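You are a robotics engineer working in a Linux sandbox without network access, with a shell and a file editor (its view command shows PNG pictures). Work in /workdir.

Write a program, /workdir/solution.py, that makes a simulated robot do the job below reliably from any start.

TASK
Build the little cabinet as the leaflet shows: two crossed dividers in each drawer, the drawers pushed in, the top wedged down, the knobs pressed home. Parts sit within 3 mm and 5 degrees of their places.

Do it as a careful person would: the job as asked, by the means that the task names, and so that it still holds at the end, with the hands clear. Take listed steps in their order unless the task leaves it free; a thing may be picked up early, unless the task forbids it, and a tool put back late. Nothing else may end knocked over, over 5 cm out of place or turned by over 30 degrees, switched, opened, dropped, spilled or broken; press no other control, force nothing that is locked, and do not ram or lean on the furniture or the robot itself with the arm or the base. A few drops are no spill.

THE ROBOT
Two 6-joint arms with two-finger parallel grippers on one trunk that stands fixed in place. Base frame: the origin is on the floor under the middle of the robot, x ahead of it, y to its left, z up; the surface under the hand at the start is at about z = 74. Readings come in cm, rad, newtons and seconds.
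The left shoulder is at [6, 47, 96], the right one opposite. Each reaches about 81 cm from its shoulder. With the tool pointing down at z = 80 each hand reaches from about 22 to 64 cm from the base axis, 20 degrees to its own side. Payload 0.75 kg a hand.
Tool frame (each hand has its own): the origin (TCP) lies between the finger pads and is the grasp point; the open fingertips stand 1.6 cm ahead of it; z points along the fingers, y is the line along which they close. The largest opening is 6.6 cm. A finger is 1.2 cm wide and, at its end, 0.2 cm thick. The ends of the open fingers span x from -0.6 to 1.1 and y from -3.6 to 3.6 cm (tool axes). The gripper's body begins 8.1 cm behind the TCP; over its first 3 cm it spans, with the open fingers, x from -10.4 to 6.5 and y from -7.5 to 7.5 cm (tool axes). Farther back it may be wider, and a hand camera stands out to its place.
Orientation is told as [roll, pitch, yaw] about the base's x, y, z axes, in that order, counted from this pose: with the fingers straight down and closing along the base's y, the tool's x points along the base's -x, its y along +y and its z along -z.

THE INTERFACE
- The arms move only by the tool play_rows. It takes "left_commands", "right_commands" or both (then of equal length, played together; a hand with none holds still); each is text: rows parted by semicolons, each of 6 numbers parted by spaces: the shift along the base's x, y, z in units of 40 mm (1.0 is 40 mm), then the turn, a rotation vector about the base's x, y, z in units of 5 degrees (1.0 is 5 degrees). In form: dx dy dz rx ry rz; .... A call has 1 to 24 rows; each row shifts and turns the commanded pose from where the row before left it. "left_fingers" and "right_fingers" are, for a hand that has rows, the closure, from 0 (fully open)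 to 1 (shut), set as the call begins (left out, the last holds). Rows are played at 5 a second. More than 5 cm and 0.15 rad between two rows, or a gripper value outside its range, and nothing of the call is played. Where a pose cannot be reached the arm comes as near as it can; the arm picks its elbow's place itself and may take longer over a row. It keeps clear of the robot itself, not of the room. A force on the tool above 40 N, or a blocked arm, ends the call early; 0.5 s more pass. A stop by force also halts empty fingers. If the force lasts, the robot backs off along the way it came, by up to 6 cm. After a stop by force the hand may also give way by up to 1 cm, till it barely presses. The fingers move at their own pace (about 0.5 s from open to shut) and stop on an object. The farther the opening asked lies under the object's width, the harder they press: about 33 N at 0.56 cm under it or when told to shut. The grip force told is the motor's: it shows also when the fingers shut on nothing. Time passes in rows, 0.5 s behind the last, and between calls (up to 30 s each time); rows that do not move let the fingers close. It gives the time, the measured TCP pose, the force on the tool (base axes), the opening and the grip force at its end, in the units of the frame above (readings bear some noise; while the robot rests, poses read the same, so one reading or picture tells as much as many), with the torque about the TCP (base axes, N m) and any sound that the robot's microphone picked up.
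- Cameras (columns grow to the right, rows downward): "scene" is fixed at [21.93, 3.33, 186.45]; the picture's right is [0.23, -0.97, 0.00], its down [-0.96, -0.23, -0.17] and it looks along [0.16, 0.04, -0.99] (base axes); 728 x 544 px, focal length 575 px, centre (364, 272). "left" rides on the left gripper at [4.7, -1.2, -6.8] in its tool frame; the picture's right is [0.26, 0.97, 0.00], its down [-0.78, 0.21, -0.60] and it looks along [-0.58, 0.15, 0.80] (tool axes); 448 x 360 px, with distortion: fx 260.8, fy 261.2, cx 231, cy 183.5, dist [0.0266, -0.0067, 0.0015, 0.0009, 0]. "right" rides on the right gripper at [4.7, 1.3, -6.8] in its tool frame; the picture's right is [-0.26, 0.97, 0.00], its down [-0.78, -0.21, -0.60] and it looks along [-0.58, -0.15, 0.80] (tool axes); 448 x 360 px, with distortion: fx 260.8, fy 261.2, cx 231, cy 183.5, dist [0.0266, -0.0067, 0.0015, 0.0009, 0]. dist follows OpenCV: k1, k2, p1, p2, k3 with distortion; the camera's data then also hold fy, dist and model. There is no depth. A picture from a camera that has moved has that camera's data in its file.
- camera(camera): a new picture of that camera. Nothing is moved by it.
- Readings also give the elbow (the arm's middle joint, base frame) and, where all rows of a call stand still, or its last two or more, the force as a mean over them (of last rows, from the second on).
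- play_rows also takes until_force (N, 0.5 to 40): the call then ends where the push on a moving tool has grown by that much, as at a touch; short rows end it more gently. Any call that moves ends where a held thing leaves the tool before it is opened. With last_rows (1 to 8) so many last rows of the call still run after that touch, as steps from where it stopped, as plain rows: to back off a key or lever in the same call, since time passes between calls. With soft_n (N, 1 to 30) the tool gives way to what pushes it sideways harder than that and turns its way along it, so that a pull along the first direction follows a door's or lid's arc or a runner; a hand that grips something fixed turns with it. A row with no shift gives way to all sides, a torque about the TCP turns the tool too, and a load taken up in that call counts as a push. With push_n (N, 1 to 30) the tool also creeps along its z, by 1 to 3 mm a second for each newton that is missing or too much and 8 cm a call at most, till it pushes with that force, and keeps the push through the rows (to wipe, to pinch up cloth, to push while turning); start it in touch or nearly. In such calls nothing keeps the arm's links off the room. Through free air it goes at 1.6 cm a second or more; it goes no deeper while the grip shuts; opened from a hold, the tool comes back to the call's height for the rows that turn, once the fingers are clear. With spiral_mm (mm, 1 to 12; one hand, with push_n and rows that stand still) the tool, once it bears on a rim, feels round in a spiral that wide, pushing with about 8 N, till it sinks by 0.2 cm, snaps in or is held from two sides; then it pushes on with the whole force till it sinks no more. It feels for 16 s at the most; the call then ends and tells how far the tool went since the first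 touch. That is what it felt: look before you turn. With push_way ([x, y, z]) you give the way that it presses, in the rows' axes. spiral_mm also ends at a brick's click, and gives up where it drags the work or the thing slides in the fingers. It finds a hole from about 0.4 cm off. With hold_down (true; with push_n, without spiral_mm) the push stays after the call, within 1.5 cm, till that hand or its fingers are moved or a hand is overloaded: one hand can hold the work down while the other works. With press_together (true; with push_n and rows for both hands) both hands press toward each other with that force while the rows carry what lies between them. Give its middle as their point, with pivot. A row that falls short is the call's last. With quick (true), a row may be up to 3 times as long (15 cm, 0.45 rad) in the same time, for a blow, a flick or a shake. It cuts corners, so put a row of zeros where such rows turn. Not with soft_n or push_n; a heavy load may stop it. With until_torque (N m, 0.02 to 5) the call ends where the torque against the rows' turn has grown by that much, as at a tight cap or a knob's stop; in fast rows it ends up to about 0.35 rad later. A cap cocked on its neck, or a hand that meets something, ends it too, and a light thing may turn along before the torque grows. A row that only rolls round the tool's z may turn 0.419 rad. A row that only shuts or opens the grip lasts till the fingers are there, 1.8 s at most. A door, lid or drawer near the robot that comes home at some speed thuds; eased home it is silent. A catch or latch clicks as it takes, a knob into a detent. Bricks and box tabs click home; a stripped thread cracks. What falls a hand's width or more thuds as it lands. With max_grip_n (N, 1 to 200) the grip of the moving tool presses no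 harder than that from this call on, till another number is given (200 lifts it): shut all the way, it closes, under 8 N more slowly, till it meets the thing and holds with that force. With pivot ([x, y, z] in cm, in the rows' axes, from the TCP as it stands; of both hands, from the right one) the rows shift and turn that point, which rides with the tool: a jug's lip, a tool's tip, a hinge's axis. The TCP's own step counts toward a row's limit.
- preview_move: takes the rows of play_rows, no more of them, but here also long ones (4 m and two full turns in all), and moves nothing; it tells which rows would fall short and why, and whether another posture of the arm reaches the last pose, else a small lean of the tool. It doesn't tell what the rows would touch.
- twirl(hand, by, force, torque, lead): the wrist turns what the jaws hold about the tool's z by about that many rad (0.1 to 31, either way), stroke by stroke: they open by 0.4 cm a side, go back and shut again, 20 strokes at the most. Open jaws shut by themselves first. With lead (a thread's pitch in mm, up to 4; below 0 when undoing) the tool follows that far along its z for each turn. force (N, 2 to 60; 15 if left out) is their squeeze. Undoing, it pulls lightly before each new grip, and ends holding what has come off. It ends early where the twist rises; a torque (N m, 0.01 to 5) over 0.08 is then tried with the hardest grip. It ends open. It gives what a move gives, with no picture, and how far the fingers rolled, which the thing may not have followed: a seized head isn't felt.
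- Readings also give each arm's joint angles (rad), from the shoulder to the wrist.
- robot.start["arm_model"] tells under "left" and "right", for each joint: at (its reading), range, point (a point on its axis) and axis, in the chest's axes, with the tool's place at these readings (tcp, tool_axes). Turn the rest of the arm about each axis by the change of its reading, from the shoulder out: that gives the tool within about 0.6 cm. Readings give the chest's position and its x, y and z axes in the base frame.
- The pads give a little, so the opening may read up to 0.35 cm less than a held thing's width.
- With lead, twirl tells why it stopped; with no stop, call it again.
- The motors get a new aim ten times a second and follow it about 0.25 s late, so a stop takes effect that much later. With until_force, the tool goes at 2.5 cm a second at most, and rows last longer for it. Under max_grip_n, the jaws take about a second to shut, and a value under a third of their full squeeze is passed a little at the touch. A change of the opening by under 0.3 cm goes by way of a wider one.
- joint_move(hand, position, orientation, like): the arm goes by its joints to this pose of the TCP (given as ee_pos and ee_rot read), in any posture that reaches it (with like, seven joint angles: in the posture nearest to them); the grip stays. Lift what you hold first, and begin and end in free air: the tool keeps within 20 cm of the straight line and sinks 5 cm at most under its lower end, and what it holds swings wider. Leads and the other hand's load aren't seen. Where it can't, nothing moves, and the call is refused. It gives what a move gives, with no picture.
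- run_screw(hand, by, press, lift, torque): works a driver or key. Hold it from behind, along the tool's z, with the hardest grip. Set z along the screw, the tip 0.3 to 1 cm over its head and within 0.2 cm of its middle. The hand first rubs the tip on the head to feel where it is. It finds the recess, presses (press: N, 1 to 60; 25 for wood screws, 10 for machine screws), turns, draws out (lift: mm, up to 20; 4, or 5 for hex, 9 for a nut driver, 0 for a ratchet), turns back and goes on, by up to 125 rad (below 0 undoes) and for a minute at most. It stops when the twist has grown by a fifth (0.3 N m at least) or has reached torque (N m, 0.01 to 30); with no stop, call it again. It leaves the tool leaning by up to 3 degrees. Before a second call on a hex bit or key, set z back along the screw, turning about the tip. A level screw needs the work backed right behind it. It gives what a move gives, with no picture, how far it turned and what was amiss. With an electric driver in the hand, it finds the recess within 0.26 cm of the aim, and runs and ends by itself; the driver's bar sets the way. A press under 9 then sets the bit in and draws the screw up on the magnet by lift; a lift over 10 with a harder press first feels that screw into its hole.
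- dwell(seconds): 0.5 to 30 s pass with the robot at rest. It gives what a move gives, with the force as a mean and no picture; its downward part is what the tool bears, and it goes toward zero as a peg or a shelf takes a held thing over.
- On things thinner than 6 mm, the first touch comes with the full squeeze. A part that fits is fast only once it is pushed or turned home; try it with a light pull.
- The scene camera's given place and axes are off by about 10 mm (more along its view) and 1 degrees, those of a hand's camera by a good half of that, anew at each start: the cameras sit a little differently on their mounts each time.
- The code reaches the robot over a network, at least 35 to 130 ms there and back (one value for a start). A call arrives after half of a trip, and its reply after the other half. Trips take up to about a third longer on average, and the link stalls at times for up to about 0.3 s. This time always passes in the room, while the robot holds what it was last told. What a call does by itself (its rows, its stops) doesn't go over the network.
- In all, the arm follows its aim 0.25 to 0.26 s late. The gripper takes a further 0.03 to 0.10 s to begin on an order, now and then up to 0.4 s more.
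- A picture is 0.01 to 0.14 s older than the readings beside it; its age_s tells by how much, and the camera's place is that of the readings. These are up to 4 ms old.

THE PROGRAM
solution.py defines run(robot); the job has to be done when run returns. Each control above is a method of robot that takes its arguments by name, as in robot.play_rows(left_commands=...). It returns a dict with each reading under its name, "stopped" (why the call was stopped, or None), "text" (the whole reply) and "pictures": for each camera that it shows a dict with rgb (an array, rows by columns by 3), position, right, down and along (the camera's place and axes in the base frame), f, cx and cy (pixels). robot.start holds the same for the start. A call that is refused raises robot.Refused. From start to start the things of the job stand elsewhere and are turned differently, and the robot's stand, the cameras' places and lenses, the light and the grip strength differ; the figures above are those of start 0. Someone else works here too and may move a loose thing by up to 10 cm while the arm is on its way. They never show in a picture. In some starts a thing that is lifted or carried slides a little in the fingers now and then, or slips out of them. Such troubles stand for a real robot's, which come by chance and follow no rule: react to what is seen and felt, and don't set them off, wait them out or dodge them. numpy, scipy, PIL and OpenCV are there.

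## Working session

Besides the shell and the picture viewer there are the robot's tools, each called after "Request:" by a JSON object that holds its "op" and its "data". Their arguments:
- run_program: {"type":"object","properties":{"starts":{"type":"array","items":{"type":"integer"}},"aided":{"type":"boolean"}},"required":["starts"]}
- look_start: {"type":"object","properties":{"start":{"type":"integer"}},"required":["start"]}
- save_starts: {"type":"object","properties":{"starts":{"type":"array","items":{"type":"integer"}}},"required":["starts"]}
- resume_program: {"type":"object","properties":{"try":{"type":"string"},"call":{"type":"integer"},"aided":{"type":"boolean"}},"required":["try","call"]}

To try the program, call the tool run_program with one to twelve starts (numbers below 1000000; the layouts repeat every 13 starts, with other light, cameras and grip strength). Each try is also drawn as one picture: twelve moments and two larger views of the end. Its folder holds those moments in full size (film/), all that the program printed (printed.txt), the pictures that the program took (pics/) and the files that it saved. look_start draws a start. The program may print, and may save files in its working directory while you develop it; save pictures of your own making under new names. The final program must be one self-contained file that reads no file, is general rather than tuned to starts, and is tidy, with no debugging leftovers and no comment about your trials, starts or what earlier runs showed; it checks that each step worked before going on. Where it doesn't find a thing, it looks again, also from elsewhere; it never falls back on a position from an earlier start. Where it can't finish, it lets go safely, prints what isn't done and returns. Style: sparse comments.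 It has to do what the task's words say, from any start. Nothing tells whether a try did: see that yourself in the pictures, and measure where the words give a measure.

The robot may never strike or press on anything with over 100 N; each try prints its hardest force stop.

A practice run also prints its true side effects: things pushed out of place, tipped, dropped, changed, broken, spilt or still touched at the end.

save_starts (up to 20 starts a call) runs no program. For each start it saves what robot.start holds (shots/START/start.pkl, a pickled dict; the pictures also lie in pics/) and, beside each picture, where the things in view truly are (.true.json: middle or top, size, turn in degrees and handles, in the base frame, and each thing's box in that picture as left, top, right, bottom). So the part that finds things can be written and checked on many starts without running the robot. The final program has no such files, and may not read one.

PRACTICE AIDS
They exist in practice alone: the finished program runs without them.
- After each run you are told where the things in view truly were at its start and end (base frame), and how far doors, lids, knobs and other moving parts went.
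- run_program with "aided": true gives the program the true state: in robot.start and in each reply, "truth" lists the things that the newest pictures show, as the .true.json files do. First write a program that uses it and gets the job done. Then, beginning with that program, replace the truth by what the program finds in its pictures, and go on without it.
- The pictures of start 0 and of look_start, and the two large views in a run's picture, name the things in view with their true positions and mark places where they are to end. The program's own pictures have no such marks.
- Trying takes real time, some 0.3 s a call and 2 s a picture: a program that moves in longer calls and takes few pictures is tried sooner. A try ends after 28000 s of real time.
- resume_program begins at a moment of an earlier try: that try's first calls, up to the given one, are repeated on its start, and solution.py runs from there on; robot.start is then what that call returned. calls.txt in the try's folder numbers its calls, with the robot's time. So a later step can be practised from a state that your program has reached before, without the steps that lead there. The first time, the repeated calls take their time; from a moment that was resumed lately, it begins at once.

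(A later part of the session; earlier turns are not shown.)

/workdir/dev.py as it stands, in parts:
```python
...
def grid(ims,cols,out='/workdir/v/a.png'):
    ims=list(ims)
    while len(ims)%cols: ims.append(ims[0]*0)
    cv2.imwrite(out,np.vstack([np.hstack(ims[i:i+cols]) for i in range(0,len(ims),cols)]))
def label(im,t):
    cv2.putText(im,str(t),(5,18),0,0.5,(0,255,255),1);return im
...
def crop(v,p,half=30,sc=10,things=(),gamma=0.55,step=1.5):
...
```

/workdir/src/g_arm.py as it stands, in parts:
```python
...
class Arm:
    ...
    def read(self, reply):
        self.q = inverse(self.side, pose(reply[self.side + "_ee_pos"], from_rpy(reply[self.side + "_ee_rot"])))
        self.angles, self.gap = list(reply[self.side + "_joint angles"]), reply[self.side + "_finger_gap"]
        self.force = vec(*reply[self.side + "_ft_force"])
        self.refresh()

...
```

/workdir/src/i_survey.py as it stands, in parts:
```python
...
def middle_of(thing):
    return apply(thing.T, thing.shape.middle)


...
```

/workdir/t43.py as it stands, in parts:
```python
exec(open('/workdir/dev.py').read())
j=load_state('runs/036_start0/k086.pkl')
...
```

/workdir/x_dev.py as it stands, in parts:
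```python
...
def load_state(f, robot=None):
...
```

Request:
{"op": "run_program", "data": {"starts": [2,3], "aided": true}}

```text
start 2: the program ran to its end; ended at 513 s after 333 calls; force stops 3, the hardest at 43 N; side effects: cb long0 is still touched; picture: runs/039_start2/film.png
truly, at the start (base frame, cm): cabinet foot middle [45.1, 6.9, 75.1], turned -82.0 degrees; cabinet side middle [51.3, -7.9, 83.7], turned -90.0 degrees; cabinet side middle [51.3, -14.1, 83.7], turned -90.0 degrees; cabinet back middle [51.3, -19.7, 81.0], turned 0.0 degrees; cabinet top middle [34.2, -15.9, 76.0], turned -87.0 degrees; tusk wedge middle [62.3, -24.1, 74.6], turned 17.0 degrees; tusk wedge middle [62.6, 10.8, 74.6], turned -61.0 degrees; drawer box middle [31.8, 26.3, 75.8], turned -81.0 degrees; long divider middle [30.6, 44.0, 76.1], turned -90.0 degrees; short divider middle [35.0, 44.0, 76.1], turned -90.0 degrees; drawer box middle [44.8, 25.9, 75.8], turned -86.0 degrees; long divider middle [39.6, 44.0, 76.1], turned -90.0 degrees; short divider middle [44.0, 44.0, 76.1], turned -90.0 degrees; drawer box middle [60.5, 27.6, 75.8], turned -91.0 degrees; long divider middle [48.6, 44.0, 76.1], turned -90.0 degrees; drawer knob middle [51.2, -41.8, 75.5], turned -105.0 degrees
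truly, at the end (base frame, cm): cabinet foot middle [45.1, 6.9, 75.1], turned -82.0 degrees; cabinet side middle [51.3, -7.9, 83.7], turned -90.0 degrees; cabinet side middle [51.3, -14.1, 83.7], turned -90.0 degrees; cabinet back middle [51.3, -19.7, 81.0], turned 0.0 degrees; cabinet top middle [34.2, -15.9, 76.0], turned -87.0 degrees; tusk wedge middle [62.3, -24.1, 74.6], turned 17.0 degrees; tusk wedge middle [62.6, 10.8, 74.6], turned -61.0 degrees; drawer box middle [31.7, 26.5, 75.8], turned -80.0 degrees; long divider middle [30.8, 44.0, 78.7], turned -89.0 degrees; short divider middle [35.0, 44.0, 76.1], turned -90.0 degrees; drawer box middle [44.7, 25.6, 75.8], turned -88.0 degrees; long divider middle [41.3, 35.9, 75.7], turned 0.0 degrees; short divider middle [32.1, 26.6, 75.9], turned 10.0 degrees; drawer box middle [60.5, 27.6, 75.8], turned -91.0 degrees; long divider middle [32.1, 26.6, 75.9], turned -80.0 degrees; short divider middle [41.5, 33.7, 76.7], turned -64.0 degrees
begin 70; (forced drop) div0l 79; (forced drop) div0s 99; (forced drop) (the long divider sticks) (the long divider sticks) (a move failed: stopped in row 6 (left hand): the force on the tool passed its limit at 42 N (the readings are from after the stop); the commanded pose is now the measured one) (a move failed: stopped in row 6 (left hand): the force on the tool passed its limit at 42 N (the readings are from after the stop); the commanded pose is now the measured one) (the long divider sticks) (a move failed: stopped in row 6 (left hand): the force on the tool passed its limit at 43 N (the readings are from after the stop); the commanded pose is now the measured one) div1l TROUBLE the long divider sticks;

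start 3: the program ran to its end; ended at 423 s after 215 calls; force stops 0; side effects: none; picture: runs/039_start3/film.png
truly, at the start (base frame, cm): cabinet foot middle [46.5, 4.1, 75.1], turned -24.0 degrees; cabinet side middle [51.3, -12.9, 83.7], turned -90.0 degrees; cabinet side middle [51.3, -19.1, 83.7], turned -90.0 degrees; cabinet back middle [51.3, -24.7, 81.0], turned 0.0 degrees; cabinet top middle [35.2, -18.8, 76.0], turned -92.0 degrees; tusk wedge middle [30.3, -48.2, 74.6], turned -16.0 degrees; tusk wedge middle [53.9, -38.2, 74.6], turned 92.0 degrees; drawer box middle [30.5, 23.7, 75.8], turned -91.0 degrees; long divider middle [30.6, 39.0, 76.1], turned -90.0 degrees; short divider middle [35.0, 39.0, 76.1], turned -90.0 degrees; drawer box middle [43.2, 23.4, 75.8], turned -85.0 degrees; long divider middle [39.6, 39.0, 76.1], turned -90.0 degrees; short divider middle [44.0, 39.0, 76.1], turned -90.0 degrees; drawer box middle [60.9, 23.8, 75.8], turned -91.0 degrees; long divider middle [48.6, 39.0, 76.1], turned -90.0 degrees; short divider middle [53.0, 39.0, 76.1], turned -90.0 degrees
truly, at the end (base frame, cm): cabinet foot middle [46.5, 4.1, 75.1], turned -24.0 degrees; cabinet side middle [51.3, -12.9, 83.7], turned -90.0 degrees; cabinet side middle [51.3, -19.1, 83.7], turned -90.0 degrees; cabinet back middle [51.3, -24.7, 81.0], turned 0.0 degrees; cabinet top middle [35.2, -18.8, 76.0], turned -92.0 degrees; tusk wedge middle [53.9, -38.2, 74.6], turned 92.0 degrees; drawer box middle [30.5, 24.0, 75.8], turned -91.0 degrees; long divider middle [31.9, 39.1, 75.9], turned -89.0 degrees; drawer box middle [49.0, 21.9, 75.8], turned -82.0 degrees; long divider middle [30.9, 24.1, 75.9], turned -91.0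 degrees; short divider middle [41.7, 39.3, 75.9], turned -87.0 degrees; drawer box middle [60.9, 23.8, 75.8], turned -91.0 degrees; long divider middle [49.3, 21.9, 75.9], turned 98.0 degrees; short divider middle [53.0, 39.0, 76.1], turned -90.0 degrees; drawer knob middle [38.9, -38.7, 75.5], turned -102.0 degrees; drawer knob middle [61.0, -31.8, 75.5], turned -120.0 degrees
begin 70; (forced drop) div0l 85; (forced drop) (the short divider is not where it was) (the fingers missed the short divider) (the fingers missed the short divider) (the short divider is not where it was) (the short divider is not where it was) (the short divider is not where it was) div0s TROUBLE the short divider is not where it was; (forced drop) div1l 106;
```

```bash
cd /workdir; for s in 2 3; do echo "--- $s"; grep -v ' look \|lag ' runs/039_start$s/log.txt | cut -c1-230 | head -75; done
```

```text
--- 2
    0 c0    ===== begin
   70 c29   ===== div0l
   70 c30   GRASP long divider left cost 0.77 lean 0 short 0.0 tip [ 0.  -1.5  1.4] z [ 0.  0. -1.] x [-0.  1.  0.]
   80 c34     closed gap 0.49 grip 30.6 off mm [ 0.29 -0.   -0.05]
   81 c36      in hand mm [-0.82 -0.    0.1 ] deg [0.33 0.07 0.18] gap 0.49 long divider TRUE-bel mm [3 0 1]* z [77.2, 80.2]/[77.1 80.2] tilt 1
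   81 c36   FORCED DROP long divider 7 14
   86 c39   RECOVER False forced drop [0.0, 6.62]
   96 c43   FOUND FALLEN long divider [42.   37.96 78.09] up [-0.   -0.21  0.98] from [37.03 30.63 75.5 ] 15s TRUE-bel mm [3 0 0]* z [75.6, 80.6]/[75.4 80.8] tilt 10
  115 c45   GRASP long divider left cost 0.44 lean 2 short 0.0 tip [ 0.   -1.33  1.42] z [ 0.    0.17 -0.98] x [-0.    0.98  0.17]
  124 c49     closed gap 0.47 grip 31.2 off mm [-1.34  0.    0.13]
  126 c51      in hand mm [-1.57  0.01  0.28] deg [0.88 0.   0.31] gap 0.47 long divider TRUE-bel mm [3 1 1]* z [78.2, 83.2]/[78.  83.3] tilt 10
  130 c53      in hand mm [-1.56  0.12  0.56] deg [0.89 0.16 0.31] gap 0.47 long divider TRUE-bel mm [3 1 1]* z [79.9, 83.2]/[80. 83.] tilt 2
  150 c70   ===== div0s
  150 c71   GRASP short divider left cost 0.74 lean 0 short 0.0 tip [ 0.  -1.8  1.4] z [ 0.  0. -1.] x [-0.  1.  0.]
  159 c76     closed gap 0.47 grip 30.6 off mm [-0.72 -0.    0.09]
  161 c78      in hand mm [-1.27 -0.14 -0.09] deg [ 0.68 -0.03  0.19] gap 0.47 short divider TRUE-bel mm [3 0 0]* z [77.2, 80.2]/[77.2 80.2] tilt 0
  161 c78   FORCED DROP short divider 15 26
  168 c81   RECOVER False forced drop [0.01, 6.62]
  186 c88   FOUND FALLEN short divider [42.51 34.07 75.91] up [ 0.72 -0.68  0.12] from [38.25 30.15 75.5 ] 15s TRUE-bel mm [ 4 -7  3]* z [74.0, 79.4]/[72.9 78.9] tilt 82
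  207 c91   GRASP short divider left cost 0.76 lean 0 short 0.0 tip [ 0.  -1.8  1.4] z [ 0.  0. -1.] x [-0.  1.  0.]
  216 c95     closed gap 0.5 grip 30.6 off mm [ 0.05 -0.   -0.4 ]
  218 c97      in hand mm [-0.63  0.04 -0.4 ] deg [ 0.73 -0.13  0.16] gap 0.5 short divider TRUE-bel mm [4 0 0]* z [77.2, 80.2]/[77.1 80.2] tilt 0
  225 c100     in hand mm [-0.62  0.03 -0.39] deg [ 0.01 -0.32 -0.06] gap 0.5 short divider TRUE-bel mm [ 1 -3  1]* z [79.9, 82.9]/[79.8 82.9] tilt 1
  249 c119  ===== div1l
  249 c120  GRASP long divider left cost 0.77 lean 0 short 0.0 tip [0.  1.5 1.4] z [ 0.  0. -1.] x [ 0. -1.  0.]
  260 c124    closed gap 0.49 grip 30.8 off mm [-0.62 -0.   -0.01]
  261 c126     in hand mm [-1.13 -0.    0.17] deg [0.67 0.   0.18] gap 0.49 long divider TRUE-bel mm [-4 -1  0]* z [77.2, 80.2]/[77.2 80.2] tilt 0
  261 c126  FORCED DROP long divider 17 39
  268 c129  RECOVER False forced drop [0.01, 6.62]
  286 c135  FOUND FALLEN long divider [41.69 35.62 75.31] up [ 0.53  0.06 -0.85] from [42.69 32.62 75.5 ] 15s TRUE-bel mm [5 3 0]* z [74.0, 77.2]/[73.5 77.1] tilt 50
  305 c137  GRASP long divider left cost 0.85 lean 0 short 0.0 tip [0.  1.5 1.4] z [ 0.  0. -1.] x [ 0. -1.  0.]
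  315 c142    closed gap 0.47 grip 31.7 off mm [0.43 0.   0.37]
  317 c144     in hand mm [-0.28  0.03  0.32] deg [0.82 0.12 0.21] gap 0.47 long divider TRUE-bel mm [-4 -1  0]* z [77.3, 80.4]/[77.3 80.4] tilt 0
  326 c147     in hand mm [-0.32  0.18  0.91] deg [ 0.86 -0.1   0.25] gap 0.47 long divider TRUE-bel mm [3 0 1]* z [80.2, 83.2]/[80.  83.1] tilt 1
  370 c188  RECOVER True the long divider sticks [0.47, 6.62]
  381 c191     in hand SLID mm [-3.33  0.81  0.13] deg [  0.77 -39.29  -2.23] gap 0.47 long divider TRUE-bel mm [-3  0  0]* z [76.8, 83.1]/[77.9 82.1] tilt 17
  400 c209  RECOVER False the long divider sticks [0.51, 6.62]
  400 c210     in hand SLID mm [-0.49  1.   -2.54] deg [  1.5  -27.56   0.46] gap 0.51 long divider TRUE-bel mm [-3  0  5]* z [77.6, 80.7]/[77.  80.2] tilt 2
  402 c212     in hand SLID mm [-0.5   0.93 -2.71] deg [  1.49 -27.84   0.45] gap 0.51 long divider TRUE-bel mm [-3  0  5]* z [79.2, 82.3]/[78.7 81.7] tilt 2
   !! 224 stopped in row 6 (left hand): the force on the tool passed its limit at 42 N (the readings are from after the stop); the commanded pose is now the measured one []
  420 c225  RECOVER True a move failed: stopped in row 6 (left hand): the force on the tool passed its limit at 42 N (the readings are from after the stop); the commanded pose is now the measured one [0.51, 6.62]
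  421 c227     in hand SLID mm [ 1.32 -0.04 -8.8 ] deg [  0.36 -27.38  -0.18] gap 0.51 long divider TRUE-bel mm [-4 -1  0]* z [78.4, 81.9]/[78.6 81.8] tilt 2
   !! 250 stopped in row 6 (left hand): the force on the tool passed its limit at 42 N (the readings are from after the stop); the commanded pose is now the measured one []
  444 c251  RECOVER False a move failed: stopped in row 6 (left hand): the force on the tool passed its limit at 42 N (the readings are from after the stop); the commanded pose is now the measured one [0.5, 6.62]
  444 c252     in hand SLID mm [  1.72   0.19 -10.65] deg [  0.8  -24.98   0.39] gap 0.5 long divider TRUE-bel mm [-4 -1  1]* z [77.3, 80.4]/[77.2 80.3] tilt 3
  445 c254     in hand SLID mm [  1.71   0.13 -10.69] deg [  0.95 -25.     0.3 ] gap 0.5 long divider TRUE-bel mm [-4 -2  1]* z [78.8, 82.0]/[78.7 81.9] tilt 2
  468 c280  RECOVER True the long divider sticks [0.47, 6.62]
  469 c282     in hand SLID mm [  1.68   0.19 -10.85] deg [  0.83 -24.27   0.25] gap 0.47 long divider TRUE-bel mm [-3 -2  1]* z [78.8, 81.9]/[78.7 81.8] tilt 2
   !! 296 stopped in row 6 (left hand): the force on the tool passed its limit at 43 N (the readings are from after the stop); the commanded pose is now the measured one []
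  483 c297  RECOVER False a move failed: stopped in row 6 (left hand): the force on the tool passed its limit at 43 N (the readings are from after the stop); the commanded pose is now the measured one [0.48, 6.62]
  483 c298     in hand SLID mm [  1.68   0.15 -10.81] deg [  0.91 -24.32   0.36] gap 0.48 long divider TRUE-bel mm [-4 -1  1]* z [77.3, 80.4]/[77.2 80.3] tilt 3
  484 c300     in hand SLID mm [  1.67   0.23 -10.79] deg [  0.75 -24.49   0.26] gap 0.48 long divider TRUE-bel mm [-3 -1  0]* z [78.8, 81.9]/[78.7 81.8] tilt 2
  513 c333  TROUBLE the long divider sticks [0.47, 6.62]
--- 3
    0 c0    ===== begin
   70 c29   ===== div0l
   70 c30   GRASP long divider left cost 0.74 lean 0 short 0.0 tip [ 0.  -1.5  1.4] z [ 0.  0. -1.] x [-0.  1.  0.]
   79 c34     closed gap 0.5 grip 21.4 off mm [-1.84 -0.   -0.26]
   81 c36      in hand mm [-1.81  0.15  0.36] deg [ 0.12 -0.21  0.31] gap 0.5 long divider TRUE-bel mm [-2  4  0]* z [77.2, 80.2]/[77.2 80.2] tilt 0
   81 c36   FORCED DROP long divider 2 11
   84 c39   RECOVER False forced drop [0.0, 6.6]
   94 c43   FOUND FALLEN long divider [32.07 38.63 75.91] up [-1.   -0.   -0.02] from [31.18 36.23 75.5 ] 15s TRUE-bel mm [ 0  5 -2]* z [75.6, 76.2]/[75.6 76.3] tilt 90
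  112 c45   GRASP long divider left cost 0.74 lean 0 short 0.0 tip [ 0.  -1.5  1.4] z [ 0.  0. -1.] x [-0.  1.  0.]
  123 c51     closed gap 0.51 grip 21.8 off mm [-0.66  0.    0.34]
  125 c53      in hand mm [-1.3   0.2   0.57] deg [ 0.31 -0.03  0.12] gap 0.51 long divider TRUE-bel mm [-3  5  0]* z [77.2, 80.2]/[77.1 80.2] tilt 0
  128 c55      in hand mm [-1.39  0.29  0.81] deg [0.49 0.03 0.11] gap 0.51 long divider TRUE-bel mm [-2  5  1]* z [80.2, 83.2]/[80.1 83.1] tilt 0
  155 c80   ===== div0s
  155 c81   GRASP short divider left cost 0.74 lean 0 short 0.0 tip [ 0.  -1.8  1.4] z [ 0.  0. -1.] x [-0.  1.  0.]
  164 c87     closed gap 0.5 grip 22.0 off mm [-0.69 -0.    0.22]
  165 c89      in hand mm [-0.87  0.09  0.32] deg [ 0.61 -0.19  0.03] gap 0.5 short divider TRUE-bel mm [-2  5  1]* z [77.3, 80.3]/[77.2 80.2] tilt 0
  165 c89   FORCED DROP short divider 2 23
  169 c92   RECOVER False forced drop [0.02, 6.6]
  186 c98   FOUND FALLEN short divider [42.71 38.66 77.11] up [-0.35 -0.27  0.9 ] from [40.82 38.09 75.5 ] 15s TRUE-bel mm [ 8 -7  1]* z [75.6, 78.6]/[74.6 79.6] tilt 0
  206 c100  GRASP short divider left cost 0.49 lean 26 short 0.0 tip [0.  1.8 1.4] z [ 0.  0. -1.] x [-0.  1.  0.]
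  217 c105    closed gap 0.49 grip 22.0 off mm [-0.31 -0.   -0.35]
  218 c107     in hand SLID mm [ 0.79 -0.1   1.46] deg [ -0.08 -14.38  -0.81] gap 0.49 short divider TRUE-bel mm [-2  4  1]* z [78.4, 81.7]/[78.4 81.7] tilt 21
  226 c111  GRASP short divider left cost 0.49 lean 26 short 0.0 tip [0.  1.8 1.4] z [ 0.  0. -1.] x [-0.  1.  0.]
  227 c114  RECOVER True the short divider is not where it was [2.23, 6.6]
  234 c116  GRASP short divider left cost 0.49 lean 26 short 0.0 tip [0.  1.8 1.4] z [ 0.  0. -1.] x [-0.  1.  0.]
  248 c122  RECOVER False the fingers missed the short divider [1.63, 6.6]
  252 c125  GRASP short divider left cost 0.50 lean 28 short 0.0 tip [0.  1.8 1.4] z [ 0.  0. -1.] x [-0.  1.  0.]
  265 c131  RECOVER True the fingers missed the short divider [1.62, 6.6]
  269 c134  GRASP short divider left cost 0.50 lean 28 short 0.0 tip [0.  1.8 1.4] z [ 0.  0. -1.] x [-0.  1.  0.]
  276 c137  RECOVER False the short divider is not where it was [2.19, 6.6]
  282 c140  GRASP short divider left cost 0.50 lean 28 short 0.0 tip [0.  1.8 1.4] z [ 0.  0. -1.] x [-0.  1.  0.]
  290 c143  RECOVER True the short divider is not where it was [2.19, 6.6]
  296 c145  GRASP short divider left cost 0.51 lean 27 short 0.0 tip [0.  1.8 1.4] z [ 0.  0. -1.] x [-0.  1.  0.]
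  304 c150  RECOVER False the short divider is not where it was [2.19, 6.6]
  310 c152  GRASP short divider left cost 0.50 lean 27 short 0.0 tip [0.  1.8 1.4] z [ 0.  0. -1.] x [-0.  1.  0.]
  317 c155  TROUBLE the short divider is not where it was [2.19, 6.6]
  317 c155  ===== div1l
  317 c156  GRASP long divider left cost 0.77 lean 1 short 0.0 tip [0.  1.5 1.4] z [ 0.  0. -1.] x [-0.  1.  0.]
  330 c161    closed gap 0.52 grip 21.6 off mm [-0.8 -0.  -0.3]
  332 c163     in hand mm [-1.01  0.11  0.23] deg [ 0.4  -0.06  0.21] gap 0.52 long divider TRUE-bel mm [-2  5  0]* z [77.2, 80.2]/[77.1 80.2] tilt 1
  332 c163  FORCED DROP long divider 1 10
  336 c166  RECOVER False forced drop [0.02, 6.6]
  347 c171  FOUND FALLEN long divider [49.29 37.8  76.98] up [-0.09  0.04  1.  ] from [49.3  37.33 75.5 ] 14s TRUE-bel mm [  8 -13  -8]* z [74.6, 77.6]/[75.2 78.7] tilt 0
  366 c174  GRASP long divider left cost 0.45 lean 6 short 0.0 tip [0.  1.5 1.4] z [ 0.  0. -1.] x [ 0. -1.  0.]
  376 c180    closed gap 0.52 grip 22.2 off mm [-0.05 -0.   -0.92]
  378 c182     in hand SLID mm [-1.91  0.21  9.27] deg [ 1.09  2.2  -0.09] gap 0.51 long divider TRUE-bel mm [ 4 -6  3]* z [77.1, 80.2]/[76.9 80. ] tilt 4
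  384 c186  GRASP long divider left cost 0.45 lean 5 short 0.0 tip [0.  1.5 1.4] z [ 0.  0. -1.] x [ 0. -1.  0.]
  390 c191    closed gap 0.52 grip 22.0 off mm [-0.35  0.   -0.83]
  391 c193     in hand SLID mm [-0.54 -0.72  5.09] deg [-0.21  5.45 -0.35] gap 0.51 long divider TRUE-bel mm [ 3 -3 -3]* z [77.0, 80.1]/[77.  80.7] tilt 4
  402 c196     in hand SLID mm [-0.26 -0.47  4.91] deg [-0.41  5.34 -0.39] gap 0.51 long divider TRUE-bel mm [-3  8 -4]* z [79.3, 83.1]/[80.  83.1] tilt 4
```

```bash
cd /workdir; ls runs/039_start2/f*.pkl runs/039_start3/f*.pkl; grep -n 'c14[4-9] \|c1[5-8][0-9] ' runs/039_start2/log.txt | cut -c1-200 | head -40; cat > t44.py <<'E'
exec(open('/workdir/dev.py').read())
ims=[]
for f in sys.argv[1:]:
    n=int(f[-7:-4]);j=load_state(f.replace('/f%03d'%n,'/k%03d'%(n+2)));th,point=j.dbg
    for v in j.views[:2]:
        h=50 if v.size[0]>500 else 150
        im=crop(v,middle_of(th),h,200/h,[th],step=2 if h==50 else 5)
        ims.append(label(im[::-1,::-1].copy() if h==50 else im,f[5:]))
grid(ims,4)
E
python3 t44.py runs/039_start2/f*.pkl runs/039_start3/f*.pkl
```

```text
runs/039_start2/f016.pkl
runs/039_start2/f031.pkl
runs/039_start2/f046.pkl
runs/039_start3/f016.pkl
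runs/039_start3/f032.pkl
runs/039_start3/f081.pkl
91:  317 c144   look 51L 0.2s 
92:  317 c144     in hand mm [-0.28  0.03  0.32] deg [0.82 0.12 0.21] gap 0.47 long divider TRUE-bel mm [-4 -1  0]* z [77.3, 80.4]/[77.3 80.4] tilt 0
93:  326 c147   look 52L 0.1s long_div 0.44(0.2)
94:  326 c147     in hand mm [-0.32  0.18  0.91] deg [ 0.86 -0.1   0.25] gap 0.47 long divider TRUE-bel mm [3 0 1]* z [80.2, 83.2]/[80.  83.1] tilt 1
95:  328 c149   look 53L 0.2s long_div 0.35(0.0)
96:  336 c152   look 54R 0.2s long_div 0.73(1.1) short_di 0.20(0.0)
97:  340 c156     lag 2.87/3.0 beside [ 2.7 -1.4  0. ] deg [-0.4 -0.4  0.2] F [ 0.2 -0.3  7.8] 
98:  340 c158   look 55LR 0.8s drawer 0.77(1.5) long_div 0.47(1.2) long_div 0.24(0.0) short_di 0.29(0.0)
99:  340 c158   look 56LR 0.8s long_div 0.56(11.2) long_div 0.24(0.0) short_di 0.38(0.0)
100:  340 c158     lag 3.06/3.0 beside [3.  3.9 0. ] deg [ 7.3 -0.4  1.1] F [ 0.2 -0.3  7.8] TRUE-bel mm [-2  0 -3] z [75.0, 81.2]/[76.1 80.6] tilt 17
101:  348 c163     lag 2.27/3.0 beside [-2.5  1.4  0. ] deg [-0.   0.1 -0.2] F [0.  0.9 0.5] 
102:  348 c165   look 57LR 0.8s drawer 0.81(0.6) long_div 0.58(6.2) long_div 0.20(0.0) short_di 0.45(0.0)
103:  348 c165     lag 2.47/3.0 beside [-2.7  4.   0. ] deg [4.  0.1 0.1] F [0.  0.9 0.5] TRUE-bel mm [0 0 1] z [75.2, 81.2]/[76.2 80. ] tilt 16
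104:  354 c170     lag 2.35/3.0 beside [-1.5  0.9  0. ] deg [-0.1 -0.1  0.1] F [1.5 0.2 1.5] 
105:  354 c172   look 58LR 0.7s drawer 0.81(0.6) long_div 0.56(5.1) long_div 0.24(0.0) short_di 0.37(0.0)
106:  354 c172     lag 2.55/3.0 beside [-1.1  2.5  0. ] deg [ 3.5 -0.3  0.3] F [1.5 0.2 1.5] TRUE-bel mm [0 0 2] z [75.8, 81.1]/[76.4 80.1] tilt 12
107:  356 c175   look 59LR 0.8s drawer 0.80(1.3) long_div 0.60(7.2) short_di 0.35(0.0)
108:  356 c175     lag 2.25/3.0 beside [-0.3  4.4  0. ] deg [ 5.3 -0.1  0.7] F [-1.4 -1.5  4. ] TRUE-bel mm [1 0 2] z [75.4, 80.6]/[75.7 79.8] tilt 11
109:  359 c178   look 60LR 0.7s long_div 0.57(1.4) short_di 0.26(0.0)
110:  359 c178     lag 1.85/3.0 beside [0.3 2.4 0. ] deg [ 1.5 -0.6  0.6] F [-3.3  0.6  3.6] TRUE-bel mm [-1 -1  2] z [75.3, 80.6]/[76.1 79.4] tilt 12
111:  362 c181   look 61LR 0.7s drawer 0.80(0.9) long_div 0.58(6.4) short_di 0.25(0.0)
112:  362 c181     lag 1.70/3.0 beside [-0.  3.  0.] deg [4.5 0.4 0.5] F [-3.9 -0.3  7.2] TRUE-bel mm [ 0 -1  2] z [74.4, 80.5]/[75.3 79.3] tilt 16
113:  365 c184   look 62LR 0.7s drawer 0.81(1.8) long_div 0.55(5.2) short_di 0.21(0.0)
114:  365 c184     lag 1.53/3.0 beside [0.3 2.8 0. ] deg [3.6 0.3 0.7] F [-5.6  3.  15.4] TRUE-bel mm [ 0 -1  2] z [74.4, 80.5]/[75.3 79.1] tilt 16
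115:  368 c187   look 63LR 0.6s long_div 0.54(3.0) short_di 0.10(0.0)
116:  368 c187     lag 1.26/3.0 beside [0.4 1.1 0. ] deg [ 1.8 -0.1  0.6] F [-8.7  5.3 20.9] TRUE-bel mm [0 0 3] z [74.4, 80.5]/[75.5 78.8] tilt 16
117:  370 c188  RECOVER True the long divider sticks [0.47, 6.62]
```

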